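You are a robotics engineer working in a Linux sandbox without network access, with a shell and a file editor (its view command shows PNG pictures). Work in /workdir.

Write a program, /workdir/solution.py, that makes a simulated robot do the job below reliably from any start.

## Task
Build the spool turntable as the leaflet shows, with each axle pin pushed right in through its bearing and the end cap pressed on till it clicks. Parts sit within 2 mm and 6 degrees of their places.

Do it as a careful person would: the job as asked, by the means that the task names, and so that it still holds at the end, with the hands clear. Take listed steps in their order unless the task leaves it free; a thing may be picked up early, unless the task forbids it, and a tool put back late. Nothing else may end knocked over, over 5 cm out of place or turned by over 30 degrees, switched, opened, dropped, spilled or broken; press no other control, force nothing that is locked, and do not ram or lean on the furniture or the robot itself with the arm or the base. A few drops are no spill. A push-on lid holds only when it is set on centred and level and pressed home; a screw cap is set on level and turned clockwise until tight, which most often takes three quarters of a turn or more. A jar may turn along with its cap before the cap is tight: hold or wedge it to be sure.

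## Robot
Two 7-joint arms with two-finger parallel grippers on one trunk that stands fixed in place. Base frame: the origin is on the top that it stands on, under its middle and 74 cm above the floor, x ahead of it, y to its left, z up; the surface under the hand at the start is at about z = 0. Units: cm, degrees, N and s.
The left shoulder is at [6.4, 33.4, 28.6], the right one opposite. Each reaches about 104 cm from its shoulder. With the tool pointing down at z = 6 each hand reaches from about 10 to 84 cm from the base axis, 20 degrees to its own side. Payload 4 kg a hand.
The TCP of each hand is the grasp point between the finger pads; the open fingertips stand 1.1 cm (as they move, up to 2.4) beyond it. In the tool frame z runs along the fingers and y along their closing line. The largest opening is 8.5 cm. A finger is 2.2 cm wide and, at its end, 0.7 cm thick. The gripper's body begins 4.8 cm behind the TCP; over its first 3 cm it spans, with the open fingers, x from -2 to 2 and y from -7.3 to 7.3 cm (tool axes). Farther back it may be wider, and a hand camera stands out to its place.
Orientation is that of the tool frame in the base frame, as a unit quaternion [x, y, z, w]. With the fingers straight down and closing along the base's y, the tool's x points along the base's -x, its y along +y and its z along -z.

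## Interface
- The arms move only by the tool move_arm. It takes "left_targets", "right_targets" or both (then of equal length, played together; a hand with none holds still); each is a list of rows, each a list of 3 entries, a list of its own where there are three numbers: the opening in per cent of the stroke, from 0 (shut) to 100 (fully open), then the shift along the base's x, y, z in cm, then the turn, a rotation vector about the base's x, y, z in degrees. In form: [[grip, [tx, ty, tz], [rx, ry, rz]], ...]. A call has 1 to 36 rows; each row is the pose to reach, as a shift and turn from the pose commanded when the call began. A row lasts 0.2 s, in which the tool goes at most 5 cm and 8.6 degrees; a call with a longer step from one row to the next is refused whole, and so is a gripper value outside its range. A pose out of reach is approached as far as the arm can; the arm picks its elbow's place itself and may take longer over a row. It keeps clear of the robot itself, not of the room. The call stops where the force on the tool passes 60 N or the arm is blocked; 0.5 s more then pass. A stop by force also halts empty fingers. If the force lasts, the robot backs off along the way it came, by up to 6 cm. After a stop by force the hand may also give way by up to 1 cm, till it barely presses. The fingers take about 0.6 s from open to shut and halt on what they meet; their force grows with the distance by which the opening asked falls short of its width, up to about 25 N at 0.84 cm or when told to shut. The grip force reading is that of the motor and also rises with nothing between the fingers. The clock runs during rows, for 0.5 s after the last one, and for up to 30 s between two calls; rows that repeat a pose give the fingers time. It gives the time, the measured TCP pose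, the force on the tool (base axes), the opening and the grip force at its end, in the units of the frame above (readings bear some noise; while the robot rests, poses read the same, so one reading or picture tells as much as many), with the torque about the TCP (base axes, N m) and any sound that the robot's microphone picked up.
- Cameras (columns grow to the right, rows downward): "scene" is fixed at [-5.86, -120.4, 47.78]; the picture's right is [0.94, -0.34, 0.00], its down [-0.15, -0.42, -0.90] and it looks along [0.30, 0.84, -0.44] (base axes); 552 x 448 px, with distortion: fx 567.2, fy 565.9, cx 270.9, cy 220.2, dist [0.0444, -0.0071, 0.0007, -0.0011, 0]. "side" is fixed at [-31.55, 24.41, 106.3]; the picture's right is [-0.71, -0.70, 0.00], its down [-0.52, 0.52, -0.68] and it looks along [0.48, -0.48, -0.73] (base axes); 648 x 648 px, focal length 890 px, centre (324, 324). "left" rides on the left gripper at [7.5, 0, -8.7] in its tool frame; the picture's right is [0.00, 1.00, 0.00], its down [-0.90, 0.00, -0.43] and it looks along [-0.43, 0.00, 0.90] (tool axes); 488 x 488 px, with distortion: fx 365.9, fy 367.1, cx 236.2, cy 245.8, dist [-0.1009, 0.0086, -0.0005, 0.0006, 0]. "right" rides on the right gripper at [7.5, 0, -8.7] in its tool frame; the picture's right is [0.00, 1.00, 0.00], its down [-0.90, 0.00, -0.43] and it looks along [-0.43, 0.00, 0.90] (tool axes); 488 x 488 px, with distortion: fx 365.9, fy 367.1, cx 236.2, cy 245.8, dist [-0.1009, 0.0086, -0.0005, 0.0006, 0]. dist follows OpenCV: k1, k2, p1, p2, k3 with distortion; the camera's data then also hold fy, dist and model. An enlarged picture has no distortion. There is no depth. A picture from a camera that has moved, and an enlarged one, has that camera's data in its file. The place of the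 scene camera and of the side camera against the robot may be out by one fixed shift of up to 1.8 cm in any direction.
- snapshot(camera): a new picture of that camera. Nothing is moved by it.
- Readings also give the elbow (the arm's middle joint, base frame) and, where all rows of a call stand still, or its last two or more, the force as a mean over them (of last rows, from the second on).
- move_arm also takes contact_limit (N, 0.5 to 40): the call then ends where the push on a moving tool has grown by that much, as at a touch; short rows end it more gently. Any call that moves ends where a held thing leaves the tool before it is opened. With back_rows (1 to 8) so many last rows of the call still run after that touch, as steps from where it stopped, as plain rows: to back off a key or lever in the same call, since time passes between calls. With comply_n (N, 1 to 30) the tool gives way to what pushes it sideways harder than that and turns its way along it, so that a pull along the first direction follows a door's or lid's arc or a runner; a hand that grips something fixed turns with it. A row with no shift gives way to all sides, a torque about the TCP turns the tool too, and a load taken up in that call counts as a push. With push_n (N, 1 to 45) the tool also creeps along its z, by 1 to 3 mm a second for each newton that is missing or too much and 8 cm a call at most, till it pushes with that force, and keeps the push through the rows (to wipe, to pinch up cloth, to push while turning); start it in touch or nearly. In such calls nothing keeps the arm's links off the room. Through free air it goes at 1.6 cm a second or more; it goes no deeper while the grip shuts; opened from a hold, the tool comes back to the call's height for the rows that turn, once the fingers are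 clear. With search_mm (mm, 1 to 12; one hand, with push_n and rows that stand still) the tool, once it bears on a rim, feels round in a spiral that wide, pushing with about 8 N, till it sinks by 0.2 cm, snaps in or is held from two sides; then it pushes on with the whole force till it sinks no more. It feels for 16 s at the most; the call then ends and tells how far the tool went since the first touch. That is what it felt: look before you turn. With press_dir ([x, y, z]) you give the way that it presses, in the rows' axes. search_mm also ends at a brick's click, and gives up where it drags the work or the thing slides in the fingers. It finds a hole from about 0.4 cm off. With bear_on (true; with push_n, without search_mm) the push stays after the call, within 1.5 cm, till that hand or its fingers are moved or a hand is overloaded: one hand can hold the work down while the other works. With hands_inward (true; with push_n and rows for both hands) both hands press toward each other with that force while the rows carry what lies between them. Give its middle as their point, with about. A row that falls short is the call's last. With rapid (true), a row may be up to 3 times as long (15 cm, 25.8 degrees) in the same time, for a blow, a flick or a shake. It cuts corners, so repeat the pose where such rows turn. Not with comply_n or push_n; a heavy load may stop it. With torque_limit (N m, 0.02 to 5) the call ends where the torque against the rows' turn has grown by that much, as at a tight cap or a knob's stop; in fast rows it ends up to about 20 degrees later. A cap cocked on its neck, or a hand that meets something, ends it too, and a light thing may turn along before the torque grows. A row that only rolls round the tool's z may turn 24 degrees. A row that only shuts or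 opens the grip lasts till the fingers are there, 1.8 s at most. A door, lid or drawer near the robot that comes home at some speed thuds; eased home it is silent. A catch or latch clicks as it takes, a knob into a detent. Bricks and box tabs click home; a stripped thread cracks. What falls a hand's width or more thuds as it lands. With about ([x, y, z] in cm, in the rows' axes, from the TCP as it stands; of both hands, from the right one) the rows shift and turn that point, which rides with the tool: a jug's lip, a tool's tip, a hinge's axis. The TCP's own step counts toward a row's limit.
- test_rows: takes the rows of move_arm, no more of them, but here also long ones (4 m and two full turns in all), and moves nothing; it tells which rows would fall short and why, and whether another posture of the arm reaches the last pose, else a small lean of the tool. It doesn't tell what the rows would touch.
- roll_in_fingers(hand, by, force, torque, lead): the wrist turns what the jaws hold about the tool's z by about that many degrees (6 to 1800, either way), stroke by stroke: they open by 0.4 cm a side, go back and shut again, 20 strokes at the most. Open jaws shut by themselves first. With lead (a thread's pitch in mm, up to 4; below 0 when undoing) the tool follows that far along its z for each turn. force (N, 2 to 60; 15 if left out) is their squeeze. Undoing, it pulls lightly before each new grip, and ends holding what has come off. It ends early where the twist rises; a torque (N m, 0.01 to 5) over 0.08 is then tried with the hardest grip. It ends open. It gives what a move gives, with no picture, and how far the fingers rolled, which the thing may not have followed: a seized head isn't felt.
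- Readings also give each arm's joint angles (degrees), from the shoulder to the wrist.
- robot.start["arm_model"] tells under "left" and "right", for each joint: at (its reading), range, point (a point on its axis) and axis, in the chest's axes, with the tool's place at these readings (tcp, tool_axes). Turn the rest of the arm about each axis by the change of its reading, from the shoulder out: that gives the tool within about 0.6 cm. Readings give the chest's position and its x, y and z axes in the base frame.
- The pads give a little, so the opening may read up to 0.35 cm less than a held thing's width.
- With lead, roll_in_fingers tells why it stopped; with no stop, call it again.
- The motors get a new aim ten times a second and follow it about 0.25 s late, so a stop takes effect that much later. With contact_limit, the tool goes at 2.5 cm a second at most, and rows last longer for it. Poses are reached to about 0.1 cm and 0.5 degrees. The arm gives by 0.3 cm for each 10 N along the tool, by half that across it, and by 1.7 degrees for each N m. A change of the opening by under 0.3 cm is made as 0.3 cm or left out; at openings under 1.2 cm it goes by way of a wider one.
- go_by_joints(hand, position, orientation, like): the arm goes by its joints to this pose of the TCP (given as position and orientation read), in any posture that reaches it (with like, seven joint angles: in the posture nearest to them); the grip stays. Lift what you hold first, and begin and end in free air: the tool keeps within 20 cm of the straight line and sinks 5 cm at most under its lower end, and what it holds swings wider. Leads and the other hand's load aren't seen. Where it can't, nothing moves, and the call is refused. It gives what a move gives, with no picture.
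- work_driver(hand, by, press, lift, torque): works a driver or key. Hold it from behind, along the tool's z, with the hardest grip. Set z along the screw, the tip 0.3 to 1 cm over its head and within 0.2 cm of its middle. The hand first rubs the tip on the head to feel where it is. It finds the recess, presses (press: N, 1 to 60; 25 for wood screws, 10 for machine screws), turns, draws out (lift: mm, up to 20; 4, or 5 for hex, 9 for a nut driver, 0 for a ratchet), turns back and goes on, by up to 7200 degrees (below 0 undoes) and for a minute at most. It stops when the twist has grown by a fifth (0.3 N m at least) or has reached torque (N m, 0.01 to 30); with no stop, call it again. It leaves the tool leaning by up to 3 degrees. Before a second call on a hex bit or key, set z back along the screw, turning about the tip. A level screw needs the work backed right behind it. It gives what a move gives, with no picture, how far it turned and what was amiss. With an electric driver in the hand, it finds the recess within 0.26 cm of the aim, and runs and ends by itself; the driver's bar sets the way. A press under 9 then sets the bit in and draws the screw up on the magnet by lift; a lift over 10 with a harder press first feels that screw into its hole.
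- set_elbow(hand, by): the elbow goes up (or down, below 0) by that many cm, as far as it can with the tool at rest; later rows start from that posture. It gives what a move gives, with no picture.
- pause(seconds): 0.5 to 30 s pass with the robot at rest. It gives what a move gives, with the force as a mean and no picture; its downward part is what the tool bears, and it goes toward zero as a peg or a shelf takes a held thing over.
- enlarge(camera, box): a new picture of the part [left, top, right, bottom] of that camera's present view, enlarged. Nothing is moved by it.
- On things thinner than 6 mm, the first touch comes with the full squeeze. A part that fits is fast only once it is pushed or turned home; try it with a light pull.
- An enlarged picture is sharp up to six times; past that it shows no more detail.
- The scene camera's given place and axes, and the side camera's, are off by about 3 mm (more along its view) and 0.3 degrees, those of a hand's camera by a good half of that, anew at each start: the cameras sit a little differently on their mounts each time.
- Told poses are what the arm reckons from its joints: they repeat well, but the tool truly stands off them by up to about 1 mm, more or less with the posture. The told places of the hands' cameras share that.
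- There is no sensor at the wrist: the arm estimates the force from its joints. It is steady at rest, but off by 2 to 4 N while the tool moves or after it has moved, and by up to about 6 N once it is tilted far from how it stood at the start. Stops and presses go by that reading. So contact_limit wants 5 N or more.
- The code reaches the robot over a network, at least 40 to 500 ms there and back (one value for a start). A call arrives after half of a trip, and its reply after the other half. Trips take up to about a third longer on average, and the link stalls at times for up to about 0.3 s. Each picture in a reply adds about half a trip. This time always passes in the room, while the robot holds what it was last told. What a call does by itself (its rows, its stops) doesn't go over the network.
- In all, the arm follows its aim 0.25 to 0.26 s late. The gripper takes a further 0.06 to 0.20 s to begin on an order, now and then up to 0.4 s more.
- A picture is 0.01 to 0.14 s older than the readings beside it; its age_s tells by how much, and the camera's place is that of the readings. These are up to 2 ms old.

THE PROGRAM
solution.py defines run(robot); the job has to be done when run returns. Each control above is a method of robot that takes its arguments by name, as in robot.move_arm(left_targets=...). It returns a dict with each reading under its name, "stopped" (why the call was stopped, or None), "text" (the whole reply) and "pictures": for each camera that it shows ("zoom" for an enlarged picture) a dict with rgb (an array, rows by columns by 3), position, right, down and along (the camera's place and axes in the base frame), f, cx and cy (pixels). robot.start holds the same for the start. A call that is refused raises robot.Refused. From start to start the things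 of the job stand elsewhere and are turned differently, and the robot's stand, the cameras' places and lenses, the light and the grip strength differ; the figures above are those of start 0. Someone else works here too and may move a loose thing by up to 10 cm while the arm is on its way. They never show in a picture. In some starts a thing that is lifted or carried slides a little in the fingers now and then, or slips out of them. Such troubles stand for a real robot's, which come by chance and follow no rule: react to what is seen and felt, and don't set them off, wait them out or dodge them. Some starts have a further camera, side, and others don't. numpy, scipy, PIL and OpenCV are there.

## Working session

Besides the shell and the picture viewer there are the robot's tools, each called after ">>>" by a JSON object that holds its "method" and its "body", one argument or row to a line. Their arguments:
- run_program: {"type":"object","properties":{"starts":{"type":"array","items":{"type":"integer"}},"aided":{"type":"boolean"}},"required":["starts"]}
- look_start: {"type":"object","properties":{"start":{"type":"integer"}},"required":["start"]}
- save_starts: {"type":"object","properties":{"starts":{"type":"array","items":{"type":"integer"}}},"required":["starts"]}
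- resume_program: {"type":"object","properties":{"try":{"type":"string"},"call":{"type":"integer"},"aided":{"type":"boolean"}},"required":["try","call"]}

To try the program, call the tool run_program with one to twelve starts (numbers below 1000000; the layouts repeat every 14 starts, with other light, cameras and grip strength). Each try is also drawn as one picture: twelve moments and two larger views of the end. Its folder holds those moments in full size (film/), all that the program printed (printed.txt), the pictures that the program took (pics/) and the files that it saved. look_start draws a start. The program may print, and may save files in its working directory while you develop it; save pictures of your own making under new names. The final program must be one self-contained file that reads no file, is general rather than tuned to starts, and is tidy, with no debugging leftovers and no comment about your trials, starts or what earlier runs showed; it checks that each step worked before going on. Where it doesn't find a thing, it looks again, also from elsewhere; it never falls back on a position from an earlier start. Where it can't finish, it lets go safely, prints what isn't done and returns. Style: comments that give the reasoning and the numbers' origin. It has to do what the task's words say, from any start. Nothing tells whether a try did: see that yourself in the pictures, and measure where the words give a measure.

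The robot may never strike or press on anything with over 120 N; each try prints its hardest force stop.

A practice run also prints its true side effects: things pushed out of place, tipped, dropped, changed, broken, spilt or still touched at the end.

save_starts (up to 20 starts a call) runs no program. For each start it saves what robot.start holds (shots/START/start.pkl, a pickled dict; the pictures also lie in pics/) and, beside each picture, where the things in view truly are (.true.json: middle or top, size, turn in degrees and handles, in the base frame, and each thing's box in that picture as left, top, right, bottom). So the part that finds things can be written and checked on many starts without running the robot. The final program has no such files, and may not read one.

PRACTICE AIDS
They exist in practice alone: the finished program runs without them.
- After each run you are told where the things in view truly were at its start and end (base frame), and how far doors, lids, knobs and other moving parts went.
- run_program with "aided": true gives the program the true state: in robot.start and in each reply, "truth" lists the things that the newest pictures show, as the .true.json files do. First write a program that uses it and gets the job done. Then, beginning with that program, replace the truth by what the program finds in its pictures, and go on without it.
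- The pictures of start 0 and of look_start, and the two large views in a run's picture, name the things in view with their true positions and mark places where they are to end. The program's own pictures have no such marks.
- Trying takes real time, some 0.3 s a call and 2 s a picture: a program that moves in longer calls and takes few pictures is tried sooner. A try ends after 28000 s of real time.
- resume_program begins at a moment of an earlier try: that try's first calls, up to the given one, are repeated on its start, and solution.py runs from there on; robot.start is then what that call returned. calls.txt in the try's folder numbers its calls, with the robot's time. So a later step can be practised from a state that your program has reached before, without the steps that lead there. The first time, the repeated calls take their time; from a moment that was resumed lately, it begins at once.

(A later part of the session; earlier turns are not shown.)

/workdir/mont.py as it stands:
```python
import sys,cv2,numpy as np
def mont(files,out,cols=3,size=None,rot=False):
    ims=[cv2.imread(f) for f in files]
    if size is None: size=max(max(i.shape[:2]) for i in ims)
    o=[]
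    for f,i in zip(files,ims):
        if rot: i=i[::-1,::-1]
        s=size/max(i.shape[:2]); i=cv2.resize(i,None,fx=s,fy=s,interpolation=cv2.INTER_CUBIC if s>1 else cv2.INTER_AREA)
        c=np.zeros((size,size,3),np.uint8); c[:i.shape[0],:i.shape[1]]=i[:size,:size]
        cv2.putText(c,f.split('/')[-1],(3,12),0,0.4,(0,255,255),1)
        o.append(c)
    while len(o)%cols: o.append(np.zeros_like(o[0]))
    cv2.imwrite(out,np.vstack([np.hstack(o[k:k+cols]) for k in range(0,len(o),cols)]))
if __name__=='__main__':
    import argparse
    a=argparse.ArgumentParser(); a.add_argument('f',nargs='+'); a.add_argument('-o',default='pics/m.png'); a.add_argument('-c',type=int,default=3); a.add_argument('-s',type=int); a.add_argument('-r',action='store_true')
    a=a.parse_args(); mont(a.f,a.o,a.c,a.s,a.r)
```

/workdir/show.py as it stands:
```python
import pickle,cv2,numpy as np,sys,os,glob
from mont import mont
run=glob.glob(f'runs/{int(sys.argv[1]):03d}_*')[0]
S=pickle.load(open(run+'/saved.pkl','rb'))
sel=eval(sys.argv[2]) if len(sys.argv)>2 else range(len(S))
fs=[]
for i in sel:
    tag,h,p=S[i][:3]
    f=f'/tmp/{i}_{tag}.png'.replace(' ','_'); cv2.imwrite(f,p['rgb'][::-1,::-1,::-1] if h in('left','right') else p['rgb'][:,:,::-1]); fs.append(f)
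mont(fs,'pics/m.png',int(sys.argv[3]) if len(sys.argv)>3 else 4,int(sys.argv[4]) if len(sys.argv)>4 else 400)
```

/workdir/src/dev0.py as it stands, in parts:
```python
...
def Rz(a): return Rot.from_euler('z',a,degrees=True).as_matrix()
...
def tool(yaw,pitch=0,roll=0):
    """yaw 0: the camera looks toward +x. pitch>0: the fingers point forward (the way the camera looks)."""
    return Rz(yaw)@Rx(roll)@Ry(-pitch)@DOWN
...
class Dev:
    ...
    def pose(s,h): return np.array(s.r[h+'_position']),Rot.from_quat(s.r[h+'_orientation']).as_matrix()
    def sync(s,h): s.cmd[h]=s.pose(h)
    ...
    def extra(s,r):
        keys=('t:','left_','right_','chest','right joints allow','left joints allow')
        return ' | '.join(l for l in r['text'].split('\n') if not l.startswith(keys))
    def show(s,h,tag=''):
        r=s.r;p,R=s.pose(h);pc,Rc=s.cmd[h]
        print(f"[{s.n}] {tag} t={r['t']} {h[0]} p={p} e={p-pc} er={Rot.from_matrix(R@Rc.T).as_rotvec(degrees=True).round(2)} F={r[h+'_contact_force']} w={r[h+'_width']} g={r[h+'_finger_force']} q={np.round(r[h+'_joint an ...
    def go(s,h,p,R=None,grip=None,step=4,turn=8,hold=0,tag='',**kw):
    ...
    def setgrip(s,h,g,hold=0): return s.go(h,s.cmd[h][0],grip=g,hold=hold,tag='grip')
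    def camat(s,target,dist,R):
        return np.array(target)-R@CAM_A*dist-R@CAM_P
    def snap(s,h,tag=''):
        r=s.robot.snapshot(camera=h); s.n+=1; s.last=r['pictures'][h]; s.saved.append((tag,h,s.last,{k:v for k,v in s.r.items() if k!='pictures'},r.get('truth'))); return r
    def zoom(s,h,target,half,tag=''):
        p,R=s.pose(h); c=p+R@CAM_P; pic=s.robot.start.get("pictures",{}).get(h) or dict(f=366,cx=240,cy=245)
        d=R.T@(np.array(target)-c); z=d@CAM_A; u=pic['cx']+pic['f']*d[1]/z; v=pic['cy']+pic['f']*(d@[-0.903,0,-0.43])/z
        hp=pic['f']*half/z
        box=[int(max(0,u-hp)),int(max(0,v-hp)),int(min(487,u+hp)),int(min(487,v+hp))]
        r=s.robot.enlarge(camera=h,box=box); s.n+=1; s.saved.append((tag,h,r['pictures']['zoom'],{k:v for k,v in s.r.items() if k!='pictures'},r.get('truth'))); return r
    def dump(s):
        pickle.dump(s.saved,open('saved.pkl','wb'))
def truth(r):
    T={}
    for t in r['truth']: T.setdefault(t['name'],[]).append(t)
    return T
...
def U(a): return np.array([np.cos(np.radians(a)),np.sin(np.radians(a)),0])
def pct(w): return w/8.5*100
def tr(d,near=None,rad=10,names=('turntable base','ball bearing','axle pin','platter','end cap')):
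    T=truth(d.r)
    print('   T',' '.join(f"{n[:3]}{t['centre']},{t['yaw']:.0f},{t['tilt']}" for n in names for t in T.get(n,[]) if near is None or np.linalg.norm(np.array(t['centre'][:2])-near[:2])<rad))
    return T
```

```bash
cd /workdir; head -38 runs/008_start8/printed.txt | cut -c1-200 | sed 's/ e=.*F=/ F=/' | grep -v "^   T $" | sed -n '4,40p'; python3 show.py 8 "range(0,7)" 4 400
```

```text
[4]  t=76.0 l p=[29.01  3.56  3.58] F=[0.0, 0.9, -0.6] w=3.64 g=0.0 q=[44, 36, -10, 120, 14, 26, 24]  
[5] grip t=77.1 l p=[29.01  3.56  3.59] F=[0.2, 0.7, -0.3] w=2.2 g=24.0 q=[44, 36, -10, 120, 14, 26, 24]  
[6]  t=79.3 l p=[28.99  3.62 11.02] F=[-0.8, -0.6, -2.9] w=2.2 g=23.8 q=[40, 26, -15, 116, 11, 39, 28]  
   T bal[29.0, 3.6, 9.0],-90,0
[8]  t=82.2 l p=[ 25.21 -21.37  10.97] F=[-0.9, -0.2, -0.6] w=2.2 g=24.0 q=[64, 47, -12, 74, 10, 60, 12]  
[9]  t=84.2 l p=[ 25.2  -21.41   8.75] F=[-1.1, 1.2, -1.2] w=2.2 g=23.7 q=[64, 49, -12, 75, 11, 58, 12]  
   T tur[25.2, -21.4, 3.0],7,0 bal[25.2, -21.4, 6.7],-90,0
[11] down t=89.6 l p=[ 25.22 -21.47   5.2 ] F=[-0.5, 0.9, -0.2] w=2.2 g=23.5 q=[64, 52, -12, 76, 11, 53, 12] stopped in row 22 (left hand): the force on th
   T tur[25.3, -21.5, 3.0],7,0 bal[25.3, -21.5, 3.2],-90,0
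[12] grip t=90.6 l p=[ 25.22 -21.47   5.19] F=[-0.4, 0.6, -0.7] w=3.08 g=0.1 q=[64, 52, -12, 76, 11, 53, 12]  
[13]  t=91.7 l p=[ 25.18 -21.34  12.97] F=[-0.7, -0.2, -1.4] w=3.08 g=0.0 q=[64, 46, -13, 72, 10, 63, 12]  
   T tur[25.3, -21.5, 3.0],7,0 bal[25.3, -21.5, 3.2],-90,0
[15]  t=95.1 l p=[27.92 25.06 35.04] F=[-0.5, -0.4, -1.9] w=3.08 g=0.1 q=[22, -11, 2, 108, 0, 83, 70]  
[16]  t=97.8 r p=[ 27.97 -48.04  31.95] F=[-0.1, -0.4, 1.0] w=8.5 g=0.1 q=[-1, -7, 29, 110, 4, 76, -70]  
[17]  t=100.5 r p=[ 26.75 -42.8   19.97] F=[0.7, 0.4, 1.0] w=8.5 g=0.1 q=[-1, 10, 28, 121, -4, 65, 7]  
[20]  t=102.3 r p=[ 27.24 -42.99   7.15] F=[-0.1, 0.7, 0.6] w=7.03 g=0.0 q=[-7, 29, 25, 130, -16, 40, 20]  
[21]  t=104.4 r p=[ 27.29 -43.02   3.23] F=[-0.6, 0.2, -0.4] w=7.03 g=0.0 q=[-10, 35, 21, 132, -21, 32, 23]  
[22] grip t=106.1 r p=[ 27.31 -43.04   3.23] F=[-0.8, 0.0, 0.9] w=5.21 g=23.5 q=[-10, 35, 21, 132, -21, 32, 23]  
[23]  t=107.6 r p=[ 27.33 -43.07   7.56] F=[0.4, 0.7, -0.2] w=1.4 g=2.5 q=[-7, 28, 25, 130, -16, 40, 19] stopped in row 5 (right hand): the held thing l
   T pla[26.7, -42.8, 1.1],175,0
[-0.63  0.27 -6.46]
[25]  t=109.8 r p=[ 30.72 -28.94  16.52] F=[-0.1, 0.9, 0.5] w=0.0 g=13.2 q=[23, 15, 10, 122, 2, 58, 17]  
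[26]  t=111.7 r p=[ 25.73 -21.01  16.45] F=[-1.2, 0.4, 0.5] w=0.0 g=12.9 q=[34, 13, 4, 124, -1, 58, 2]  
[27]  t=113.9 r p=[ 25.74 -21.02  14.13] F=[-0.8, 0.4, 1.5] w=0.0 g=13.2 q=[34, 16, 4, 126, -1, 53, 2]  
   T tur[25.3, -21.5, 3.0],7,0 bal[25.3, -21.5, 3.2],-90,0
[28] down t=119.2 r p=[ 25.77 -21.     9.44] F=[-0.9, -0.4, 0.9] w=0.0 g=12.6 q=[34, 23, 4, 129, -2, 43, 2]  
   T tur[25.3, -21.5, 3.0],7,0 bal[25.3, -21.5, 3.2],-90,0
[29] grip t=120.7 r p=[ 25.77 -21.     9.45] F=[-0.9, -0.3, 1.0] w=7.0 g=0.0 q=[34, 23, 4, 129, -2, 43, 2]  
[30]  t=122.2 r p=[ 25.75 -20.98  22.56] F=[-0.8, 0.4, 0.9] w=7.0 g=0.1 q=[34, 7, 3, 118, 0, 70, 0]  
   T tur[25.3, -21.5, 3.0],7,0 bal[20.6, -19.5, 1.6],67,90 bal[25.3, -21.5, 3.2],-90,0 axl[19.9, -19.2, 1.6],-109,92
[33]  t=124.6 r p=[ 30.01 -35.06  18.01] F=[-0.7, 1.2, 0.6] w=7.0 g=0.1 q=[12, 17, 24, 118, -7, 66, 6]  
[34]  t=127.2 r p=[ 16.87 -46.39   9.8 ] F=[0.3, -0.3, -0.6] w=3.6 g=0.1 q=[-23, 26, 37, 135, -16, 48, 22]  
[36]  t=130.0 r p=[ 16.89 -46.33   2.77] F=[-0.8, 0.2, 0.3] w=3.6 g=0.0 q=[-31, 38, 28, 137, -27, 34, 32]  
[37] grip t=131.3 r p=[ 16.91 -46.33   2.78] F=[-0.1, 1.2, 0.3] w=0.0 g=19.2 q=[-30, 38, 28, 137, -27, 33, 31]  
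[38]  t=134.1 r p=[ 16.92 -46.43  11.82] F=[0.2, 0.3, -0.7] w=0.0 g=19.5 q=[-20, 22, 40, 134, -14, 52, 20]  
```

View /workdir/pics/m.png

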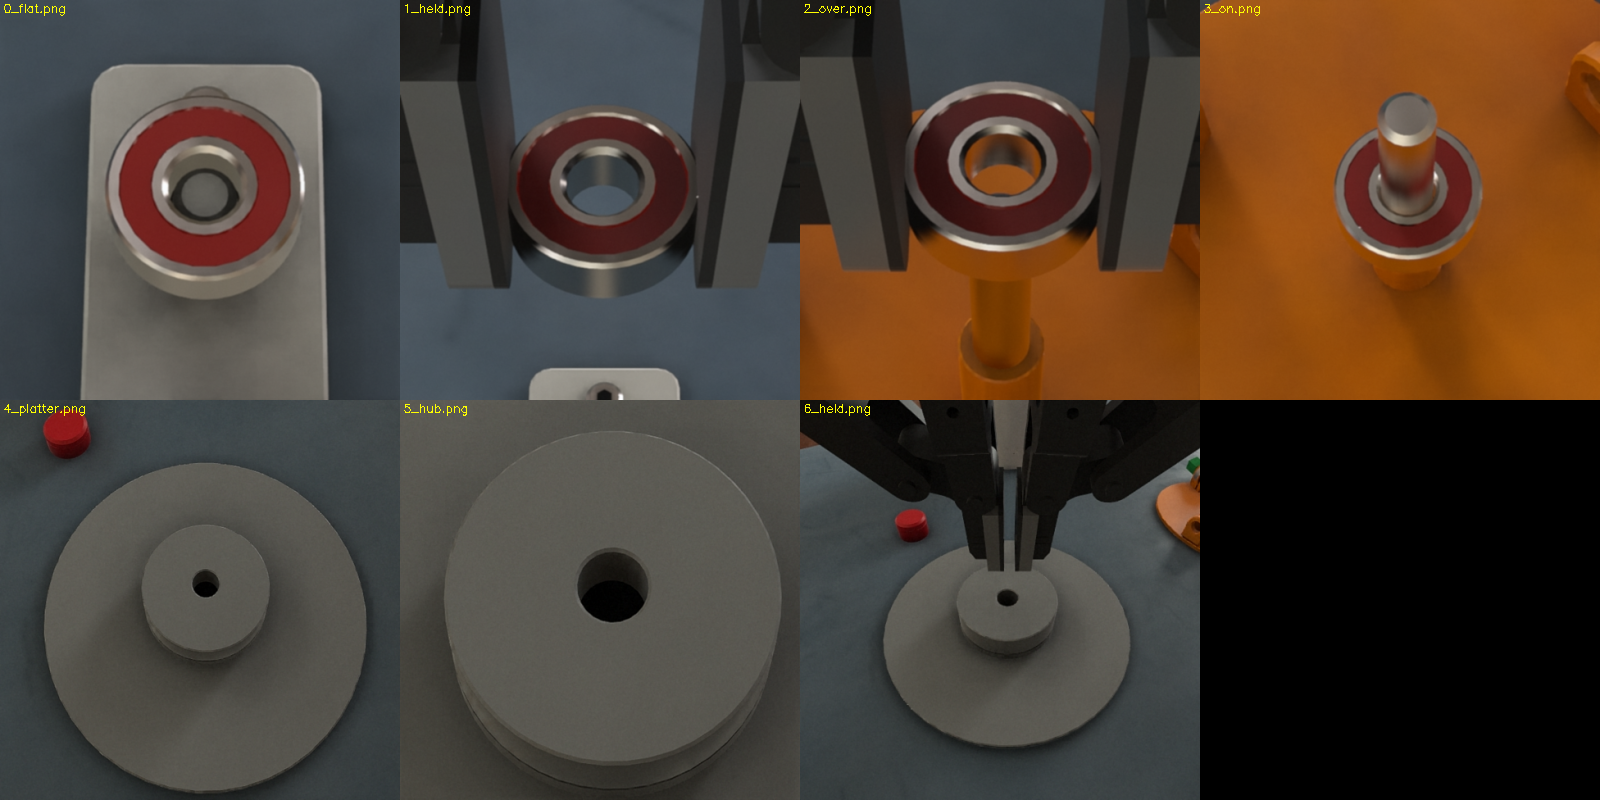

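```bash
cd /workdir; cat > exp/e7.py <<'E'
def run(robot):
    d=Dev(robot); h='right'; quiet=d.show
    def C(n): return np.array(truth(d.r)[n][0]['centre'],float)
    for k in range(3):
        P=C('platter')*[1,1,0]; R=tool(155,15); tz=R[:,2]; G=Z*1.0-tz*2.1
        d.go(h,P+G+Z*4,R,grip=pct(7)); d.go(h,P+G,step=1,hold=2); d.setgrip(h,0,hold=2); r=d.go(h,P+G+Z*9,step=0.5)
        if not r['stopped']: break
    d.snap(h,'held'); tr(d,P,2)
    B=C('turntable base')*[1,1,0]
    off=C('platter')-d.pose(h)[0]; R2=tool(211,15); off=Rz(56)@off
    d.go(h,B+Z*10-off+[5,-8,0],R2,step=2,turn=4); d.go(h,B+Z*10-off,R2,hold=3,step=2); tr(d,B,2); off=C('platter')-d.pose(h)[0]; d.go(h,B+Z*7.6-off,step=0.5,hold=3); tr(d,B,2)
    d.go(h,B+Z*3.0-off,step=0.2,contact_limit=6,tag='down'); d.sync(h); tr(d,B,2)
    d.setgrip(h,pct(7)); d.go(h,B+Z*16-off); d.zoom(h,B+Z*4,8,'on'); d.zoom(h,B+Z*5,3,'on'); tr(d,B,2)
    d.go(h,[30,-35,18],tool(170,20))
    for k in range(3):
        K=C('end cap')*[1,1,0]; az=np.degrees(np.arctan2(K[1]+33,K[0]-6)); rr=np.hypot(K[1]+33,K[0]-6); pit=np.degrees(np.arcsin((27-rr)/33))
        R=tool(az+180,pit); tz=R[:,2]; G=Z*(0.15+1.1*np.sin(np.radians(pit)))-tz*2.4+U(az+180)*0.3
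        d.go(h,K+G+Z*7,R,grip=pct(3.6))
        if np.linalg.norm(C('end cap')[:2]-K[:2])>0.2: continue
        d.zoom(h,K+Z*.7,2,'cap'); d.go(h,K+G,step=1,hold=2); d.setgrip(h,0); r=d.go(h,K+G+Z*9,step=1)
        if r['right_width']>2: break
    d.zoom(h,K+Z*9.7,2,'held'); T=tr(d,K,2)
    off=C('end cap')-d.pose(h)[0]; off=Rz(31-az)@off; R2=tool(211,pit); B=C('turntable base')*[1,1,0]
    d.go(h,[28,-35,13],tool(170,pit)); d.go(h,B+Z*10-off,R2,hold=3); off=C('end cap')-d.pose(h)[0]; d.go(h,B+Z*7.3-off,step=0.5,hold=3); d.zoom(h,B+Z*6.3,2.5,'over'); tr(d,B,2)
    for z in (6.6,6.4,6.2,6.0,5.8,5.6,5.4,5.2):
        d.go(h,B+Z*z-off,step=0.1,hold=2); tr(d,B,2,names=('end cap',))
    d.zoom(h,B+Z*6,2.5,'pressed')
    d.dump()
E
sed -i 's/ e={p-pc} er={Rot.from_matrix(R@Rc.T).as_rotvec(degrees=True).round(2)}//; s/ q={np.round(r\[h+._joint angles.\]).astype(int).tolist()}//' src/dev0.py; cat src/dev0.py exp/e7.py > solution.py; grep -n "107\.\|106\.1" runs/008_start8/calls.txt
```

```text
80:80 106.1 s move_arm
81:81 107.6 s move_arm
82:82 107.7 s snapshot
```

>>> {"method": "resume_program", "body": {
  "try": "008_start8",
  "call": 81,
  "aided": true
}}

```text
start 8: the program ran to its end; ended at 175 s after 38 calls; force stops 0; side effects: tt cap is still touched; picture: runs/009_start8/film.png
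truly, at the start (base frame, cm): turntable base middle [25.0, -21.3, 3.0], turned 7.0 degrees; ball bearing middle [28.9, 0.2, 1.5], turned 0.0 degrees; axle pin middle [20.7, -10.4, 0.7], turned -164.0 degrees; ball bearing middle [28.9, -3.8, 1.5], turned 0.0 degrees; axle pin middle [6.0, -11.1, 0.7], turned 165.0 degrees; ball bearing middle [28.9, -7.8, 1.5], turned 0.0 degrees; axle pin middle [17.1, -3.8, 0.7], turned 166.0 degrees; ball bearing middle [29.0, 3.6, 1.6], turned -90.0 degrees; platter middle [26.8, -42.8, 1.1], turned 174.0 degrees; end cap middle [16.3, -45.7, 0.8], turned 170.0 degrees; leaflet middle [49.4, -17.5, 13.3], turned -96.0 degrees
truly, at the end (base frame, cm): turntable base middle [25.2, -21.4, 3.0], turned 7.0 degrees; ball bearing middle [28.9, 0.2, 1.5], turned 0.0 degrees; axle pin middle [19.9, -19.1, 1.6], turned -109.0 degrees; ball bearing middle [28.9, -3.8, 1.5], turned 0.0 degrees; axle pin middle [6.0, -11.1, 0.7], turned 165.0 degrees; ball bearing middle [20.6, -19.4, 1.6], turned 68.0 degrees; axle pin middle [17.1, -3.8, 0.7], turned 166.0 degrees; ball bearing middle [25.2, -21.4, 3.2], turned -90.0 degrees; platter middle [25.3, -21.4, 3.7], turned -130.0 degrees; end cap middle [25.3, -21.4, 5.9], turned -93.0 degrees; leaflet middle [49.4, -17.5, 13.3], turned -96.0 degrees
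s was asked; the commanded pose now lies on the row's line, as far along as the tool got stopped in row 22 (right hand): the force on the tool changed by as much as was asked; the commanded pose now lies on the row's line, as far along as the tool got
   T tur[25.2, -21.4, 3.0],7,0 bal[25.2, -21.4, 3.2],-90,0 pla[25.3, -21.4, 3.7],-130,1
[10] grip t=132.6 r p=[ 25.59 -21.2    5.66] F=[-0.6, 1.0, 0.9] w=7.03 g=0.1  
[11]  t=134.3 r p=[ 25.52 -21.35  17.96] F=[-0.7, 0.0, 0.3] w=7.03 g=0.0  
   T tur[25.2, -21.4, 3.0],7,0 bal[25.2, -21.4, 3.2],-90,1 pla[25.3, -21.4, 3.7],-130,1
[14]  t=136.7 r p=[ 29.97 -35.07  17.97] F=[-0.7, 1.0, -0.3] w=7.03 g=0.0  
[15]  t=138.7 r p=[ 16.51 -46.08   9.74] F=[0.8, -0.4, -0.2] w=3.64 g=0.1  
[17]  t=141.5 r p=[ 16.53 -46.08   2.76] F=[0.2, 0.2, 0.8] w=3.64 g=0.1  
[18] grip t=142.7 r p=[ 16.54 -46.08   2.76] F=[0.2, 0.1, 0.8] w=0.0 g=18.1  
[19]  t=145.4 r p=[ 16.54 -46.11  11.8 ] F=[0.9, 0.4, 0.9] w=0.0 g=17.8  
[20]  t=146.6 r p=[ 10.66 -43.     9.75] F=[0.9, 1.0, 0.8] w=3.6 g=0.0  
[22]  t=149.5 r p=[ 10.64 -42.99   2.76] F=[0.4, 0.1, 0.5] w=3.6 g=0.1  
[23] grip t=150.7 r p=[ 10.64 -42.99   2.76] F=[0.4, -0.1, 0.7] w=2.2 g=23.9  
[24]  t=153.4 r p=[ 10.64 -43.06  11.8 ] F=[-0.4, 0.0, 0.7] w=2.2 g=23.4  
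   T end[10.4, -42.3, 9.7],171,0
[26]  t=155.8 r p=[ 27.99 -34.97  13.  ] F=[0.4, 0.7, -0.5] w=2.2 g=24.3  
[27]  t=158.2 r p=[ 25.83 -21.09  12.09] F=[-0.7, 0.7, 0.4] w=2.2 g=24.1  
[28]  t=160.7 r p=[ 26.02 -21.02   9.41] F=[-0.5, 0.7, -0.2] w=2.2 g=23.6  
   T tur[25.2, -21.4, 3.0],7,0 bal[25.2, -21.4, 3.2],-90,1 pla[25.3, -21.4, 3.7],-130,1 end[25.2, -21.4, 7.4],-93,0
[30]  t=163.6 r p=[ 26.01 -20.99   8.7 ] F=[-0.7, 1.1, 0.1] w=2.2 g=23.7  
   T end[25.2, -21.4, 6.6],-93,0
[31]  t=165.0 r p=[ 26.03 -20.99   8.5 ] F=[-0.5, 1.6, 0.0] w=2.2 g=24.4  
   T end[25.2, -21.4, 6.4],-93,0
[32]  t=166.6 r p=[ 26.02 -20.99   8.28] F=[0.2, 1.8, -0.7] w=2.2 g=23.8  
   T end[25.2, -21.4, 6.2],-93,0
[33]  t=168.1 r p=[ 26.01 -21.01   8.07] F=[-0.5, 0.0, 0.2] w=2.2 g=24.1  
   T end[25.2, -21.4, 6.0],-93,0
[34]  t=169.7 r p=[ 26.05 -21.01   7.93] F=[0.0, 0.4, 2.6] w=2.2 g=23.7  
   T end[25.3, -21.4, 5.9],-93,0
[35]  t=171.4 r p=[ 26.06 -21.     7.93] F=[-0.2, 0.3, 5.8] w=2.2 g=23.6  
   T end[25.3, -21.4, 5.9],-93,0
[36]  t=172.8 r p=[ 26.06 -21.     7.92] F=[-0.3, 0.3, 11.5] w=2.2 g=23.7  
   T end[25.3, -21.4, 5.9],-93,0
[37]  t=174.5 r p=[ 26.03 -20.99   7.86] F=[-0.4, 0.0, 15.9] w=2.2 g=23.9  
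   T end[25.3, -21.4, 5.9],-93,0
```

```bash
cd /workdir; cat > exp/e8.py <<'E'
def run(robot):
    d=Dev(robot); h='right'; d.grip[h]=0
    B=np.array([25.2,-21.4,0]); p=d.cmd[h][0]
    for k in range(1,7):
        r=d.go(h,p-Z*0.15*k,step=0.1,hold=2); tr(d,B,2,names=('end cap','platter'))
        if 'click' in r['text']: print(r['text'][-300:], [k for k in r if not k.startswith(('left','right'))]); break
    d.zoom(h,B+Z*6,2.5,'pressed'); d.sync(h)
    d.setgrip(h,pct(3.5)); d.go(h,p+Z*6); d.zoom(h,B+Z*5,3.5,'done'); d.zoom(h,B+Z*4,8,'done'); tr(d,B,7)
    d.go(h,[29,-33,16],tool(170,30)); R=tool(110,50); d.go(h,d.camat(B+Z*3,24,R),R); d.zoom(h,B+Z*3,8,'side'); d.zoom(h,B+Z*5,3.5,'side')
    d.dump()
E
cat src/dev0.py exp/e8.py > solution.py; tail -1 runs/009_start8/calls.txt; python3 show.py 9 "[0,2,4,5,6,7]" 3 400; cp pics/m.png pics/m2.png
```

```text
119 174.7 s enlarge
```

>>> {"method": "resume_program", "body": {
  "try": "009_start8",
  "call": 119,
  "aided": true
}}

```text
start 8: the program ran to its end; ended at 189 s after 15 calls; force stops 0; side effects: none; picture: runs/010_start8/film.png
truly, at the start (base frame, cm): turntable base middle [25.0, -21.3, 3.0], turned 7.0 degrees; ball bearing middle [28.9, 0.2, 1.5], turned 0.0 degrees; axle pin middle [20.7, -10.4, 0.7], turned -164.0 degrees; ball bearing middle [28.9, -3.8, 1.5], turned 0.0 degrees; axle pin middle [6.0, -11.1, 0.7], turned 165.0 degrees; ball bearing middle [28.9, -7.8, 1.5], turned 0.0 degrees; axle pin middle [17.1, -3.8, 0.7], turned 166.0 degrees; ball bearing middle [29.0, 3.6, 1.6], turned -90.0 degrees; platter middle [26.8, -42.8, 1.1], turned 174.0 degrees; end cap middle [16.3, -45.7, 0.8], turned 170.0 degrees; leaflet middle [49.4, -17.5, 13.3],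 turned -96.0 degrees
truly, at the end (base frame, cm): turntable base middle [25.2, -21.4, 3.0], turned 7.0 degrees; ball bearing middle [28.9, 0.2, 1.5], turned 0.0 degrees; axle pin middle [19.8, -19.1, 1.6], turned -109.0 degrees; ball bearing middle [28.9, -3.8, 1.5], turned 0.0 degrees; axle pin middle [6.0, -11.1, 0.7], turned 165.0 degrees; ball bearing middle [20.6, -19.5, 1.6], turned 67.0 degrees; axle pin middle [17.1, -3.8, 0.7], turned 166.0 degrees; ball bearing middle [25.2, -21.4, 3.2], turned -90.0 degrees; platter middle [22.1, -35.2, 1.1], turned -165.0 degrees; end cap middle [16.3, -45.7, 0.8], turned 170.0 degrees; leaflet middle [49.4, -17.5, 13.3], turned -96.0 degrees; clamp nut middle [25.3, 40.6, 7.0], turned -90.0 degrees; clogged hot end middle [20.9, 24.9, 1.5], turned -90.0 degrees; fan shroud middle [22.8, 42.0, 5.0], turned -90.0 degrees; new hot end middle [20.9, 42.0, 4.4], turned -90.0 degrees; leaflet middle [48.9, 42.0, 13.3], turned -90.0 degrees
[1]  t=174.8 r p=[ 24.18 -28.7    6.56] F=[-0.1, 1.1, 0.3] w=0.0 g=19.5  
   T 
[2]  t=176.3 r p=[ 24.21 -28.7    6.36] F=[-0.4, 0.6, 0.6] w=0.0 g=19.9  
   T 
[3]  t=177.7 r p=[ 24.23 -28.72   6.25] F=[-0.9, 0.2, 1.1] w=0.0 g=19.6  
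   T 
[4]  t=179.2 r p=[ 24.17 -28.77   6.11] F=[-0.6, 0.9, 0.1] w=0.0 g=19.2  
   T 
[5]  t=180.7 r p=[ 24.18 -28.78   5.88] F=[-0.1, 0.7, 0.3] w=0.0 g=19.7  
   T 
[6]  t=182.1 r p=[ 24.17 -28.77   5.79] F=[0.3, 0.7, 0.3] w=0.0 g=19.3  
   T 
[8] grip t=183.6 r p=[ 24.17 -28.77   5.79] F=[0.4, 0.7, 0.3] w=3.46 g=0.0  
[9]  t=184.6 r p=[ 24.17 -28.66  12.72] F=[0.1, 1.2, 0.2] w=3.46 g=0.2  
   T tur[25.2, -21.4, 3.0],7,0 bal[20.6, -19.5, 1.6],67,90 bal[25.2, -21.4, 3.2],-90,0 axl[19.8, -19.1, 1.6],-109,92
[12]  t=186.1 r p=[ 28.94 -32.95  15.96] F=[0.0, 1.0, 0.2] w=3.46 g=0.0  
[13]  t=188.3 r p=[ 29.24 -32.37   9.17] F=[1.1, 0.5, 0.2] w=3.46 g=0.1
```

View /workdir/pics/m2.png

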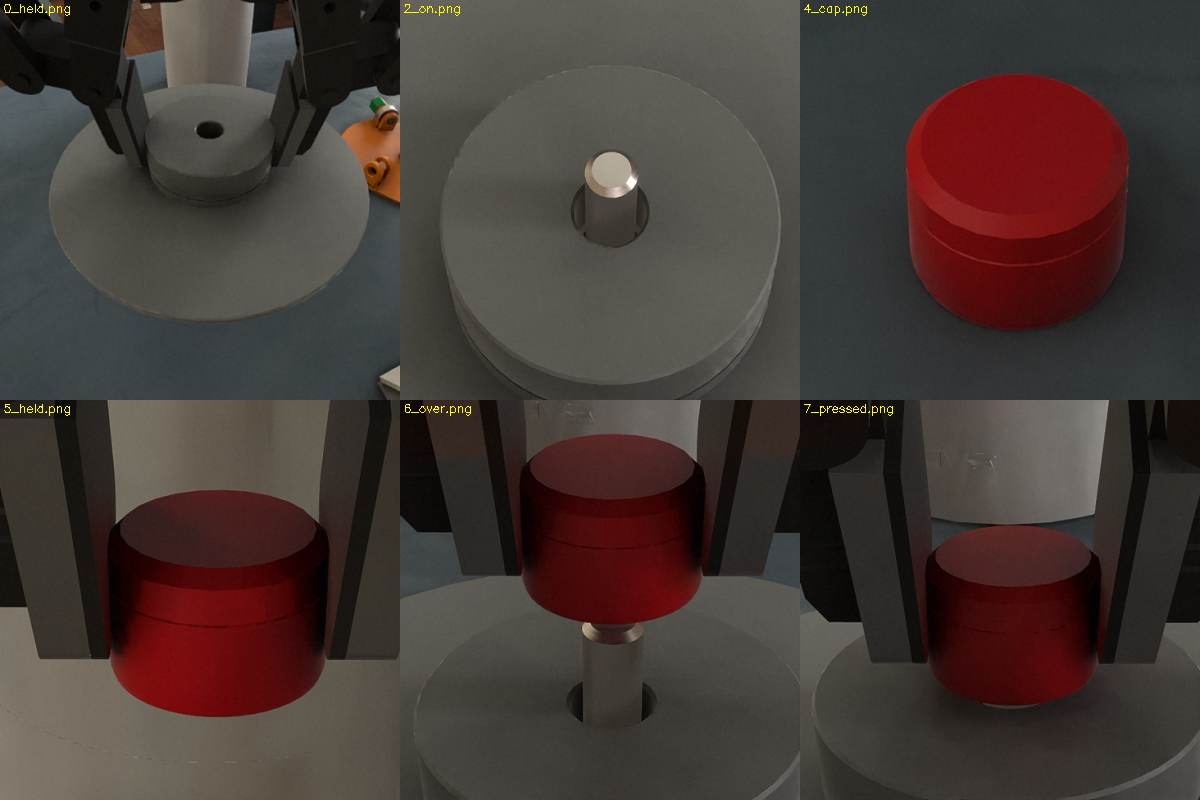

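```bash
cd /workdir
cat runs/009_start8/printed.txt | head -14 | cut -c1-150
```

```text
[1]  t=110.0 r p=[ 27.29 -42.95   6.97] F=[0.1, 0.8, 0.0] w=7.03 g=0.0  
[2]  t=112.0 r p=[ 27.32 -42.95   3.02] F=[1.5, 0.6, 0.5] w=7.03 g=0.0  
[3] grip t=113.8 r p=[ 27.35 -42.95   3.03] F=[1.0, 0.1, 1.2] w=5.21 g=24.6  
[4]  t=118.3 r p=[ 27.28 -43.01  12.1 ] F=[-0.5, 1.0, 0.1] w=5.21 g=23.3  
   T pla[27.0, -42.8, 10.2],174,0
[6]  t=122.1 r p=[ 30.56 -29.2   11.92] F=[-0.1, 0.2, 0.0] w=5.21 g=23.4  
[7]  t=124.4 r p=[ 25.55 -21.27  11.92] F=[-0.7, -0.2, -0.2] w=5.21 g=24.1  
   T tur[25.2, -21.4, 3.0],7,0 bal[25.2, -21.4, 3.2],-90,0 pla[25.2, -21.4, 10.0],-130,0
[8]  t=126.6 r p=[ 25.6  -21.22   9.5 ] F=[-0.8, 0.1, -0.9] w=5.21 g=24.0  
   T tur[25.2, -21.4, 3.0],7,0 bal[25.2, -21.4, 3.2],-90,0 pla[25.3, -21.4, 7.6],-130,0
[9] down t=131.6 r p=[ 25.59 -21.2    5.66] F=[-0.2, 1.0, 1.8] w=5.21 g=23.9 stopped in row 22 (right hand): the force on the tool changed by as much 
   T tur[25.2, -21.4, 3.0],7,0 bal[25.2, -21.4, 3.2],-90,0 pla[25.3, -21.4, 3.7],-130,1
[10] grip t=132.6 r p=[ 25.59 -21.2    5.66] F=[-0.6, 1.0, 0.9] w=7.03 g=0.1  
[11]  t=134.3 r p=[ 25.52 -21.35  17.96] F=[-0.7, 0.0, 0.3] w=7.03 g=0.0  
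```

```bash
cd /workdir
cat > src/1_geo.py <<'E'
import cv2
import numpy as np
from scipy import ndimage
from scipy.spatial import ConvexHull
from scipy.spatial.transform import Rotation

# ----------------------------------------------------------------------------------------------
# Geometry. Lengths are in cm, angles in degrees, poses are 4 x 4 matrices in the base frame.
# ----------------------------------------------------------------------------------------------

X, Y, Z = np.eye(3)
norm = np.linalg.norm


def unit(v):
    return v / max(norm(v), 1e-9)


def heading(angle):
    """The level direction at that angle from x."""
    return np.array([np.cos(np.radians(angle)), np.sin(np.radians(angle)), 0.0])


def azimuth(v):
    return np.degrees(np.arctan2(v[1], v[0]))


def wrap(angle):
    return (angle + 180.0) % 360.0 - 180.0


def angle_between(a, b):
    return np.degrees(np.arccos(np.clip(unit(a) @ unit(b), -1, 1)))


def turn(axis, angle):
    """Rotation matrix about a unit axis (Rodrigues' formula)."""
    x, y, z = axis
    k = np.array([[0, -z, y], [z, 0, -x], [-y, x, 0]])
    return np.eye(3) + np.sin(np.radians(angle)) * k + (1 - np.cos(np.radians(angle))) * k @ k


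def rotation_vector(rotation):
    return Rotation.from_matrix(rotation).as_rotvec(degrees=True)


def pose(position=(0, 0, 0), rotation=None):
    result = np.eye(4)
    result[:3, 3] = position
    if rotation is not None:
        result[:3, :3] = rotation
    return result


def place_of(frame):
    return frame[:3, 3]


def inverse(frame):
    return pose(-frame[:3, :3].T @ frame[:3, 3], frame[:3, :3].T)


def shifted(frame, shift):
    return pose(place_of(frame) + shift, frame[:3, :3])


def apply(frame, points):
    return np.asarray(points) @ frame[:3, :3].T + frame[:3, 3]


def level_distance(a, b):
    return np.hypot(a[0] - b[0], a[1] - b[1])


def tool_rotation(yaw, pitch=0.0, roll=0.0):
    """Fingers down, the camera looking toward `yaw`. A pitch above 0 points the fingers that way too."""
    return turn(Z, yaw) @ turn(X, roll) @ turn(Y, -pitch) @ np.diag([-1.0, 1.0, -1.0])


def tool_angles(frame):
    """The (yaw, pitch, roll) of tool_rotation that give this pose."""
    yaw, roll, tip = Rotation.from_matrix(frame[:3, :3] @ np.diag([-1.0, 1.0, -1.0])).as_euler('ZXY', degrees=True)
    return np.array([yaw, -tip, roll])


def straight(start, end, step, turn_step=6.0):
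    """Poses from just after start to end, no more than step and turn_step apart."""
    vector = rotation_vector(end[:3, :3] @ start[:3, :3].T)
    shift = place_of(end) - place_of(start)
    count = int(max(norm(shift) / step, norm(vector) / turn_step)) + 1
    return [pose(place_of(start) + shift * k, turn(unit(vector), norm(vector) * k) @ start[:3, :3])
            for k in np.arange(1, count + 1) / count]
E
cat > exp/e9.py <<'E'
def run(robot):
    d=Dev(robot); d.show=lambda h,tag='': (d.r['stopped'] or d.extra(d.r)) and print(h,d.cmd[h][0],d.r['stopped'],d.extra(d.r))
    for h in ('left','right'):
        p=d.cmd[h][0].copy(); p[2]=38; d.go(h,p)
    h='left'; d.go(h,[38,20,38],tool(60)); d.go(h,[30,38,38],tool(160,-10)); d.go(h,[30,38,38],tool(230,-10),hold=1); d.snap(h,'survey')
    d.setgrip(h,pct(3),hold=2); p,R=d.pose(h); d.zoom(h,p+R[:,2]*0.8,3.3,'fingers')
    d.go(h,[22,55,38],tool(230))
    h='right'
    for p,yaw,pitch in (([28,-72,38],60,-15),([8,-62,38],90,-10),([27,-55,38],140,-15),([33,-33,38],180,-10),([27,-5,38],150,-15),([15,-10,38],240,-10)):
        d.go(h,p,tool(yaw,pitch),hold=1); d.snap(h,'survey')
    d.setgrip(h,pct(3),hold=2); p,R=d.pose(h); d.zoom(h,p+R[:,2]*0.8,3.3,'fingers'); d.grip[h]=100
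    B=np.array(truth(d.r)['turntable base'][0]['centre'])*[1,1,0]; az=np.degrees(np.arctan2(B[1]+33,B[0]-6))
    d.go(h,[33,-33,36],tool(180)); d.go(h,B+Z*30,tool(az+180)); 
    for psi in (180,90,180,270):
        d.go(h,B+Z*21,tool(az+psi),hold=2)
        if psi!=180 or len(d.saved)<10: d.zoom(h,B+Z,7.5,'base')
    d.setgrip(h,pct(3),hold=2); p,R=d.pose(h); d.zoom(h,p+R[:,2]*0.8,3.3,'fingers')
    d.dump()
E
cat src/dev0.py exp/e9.py > solution.py
```

```text
(no output)
```

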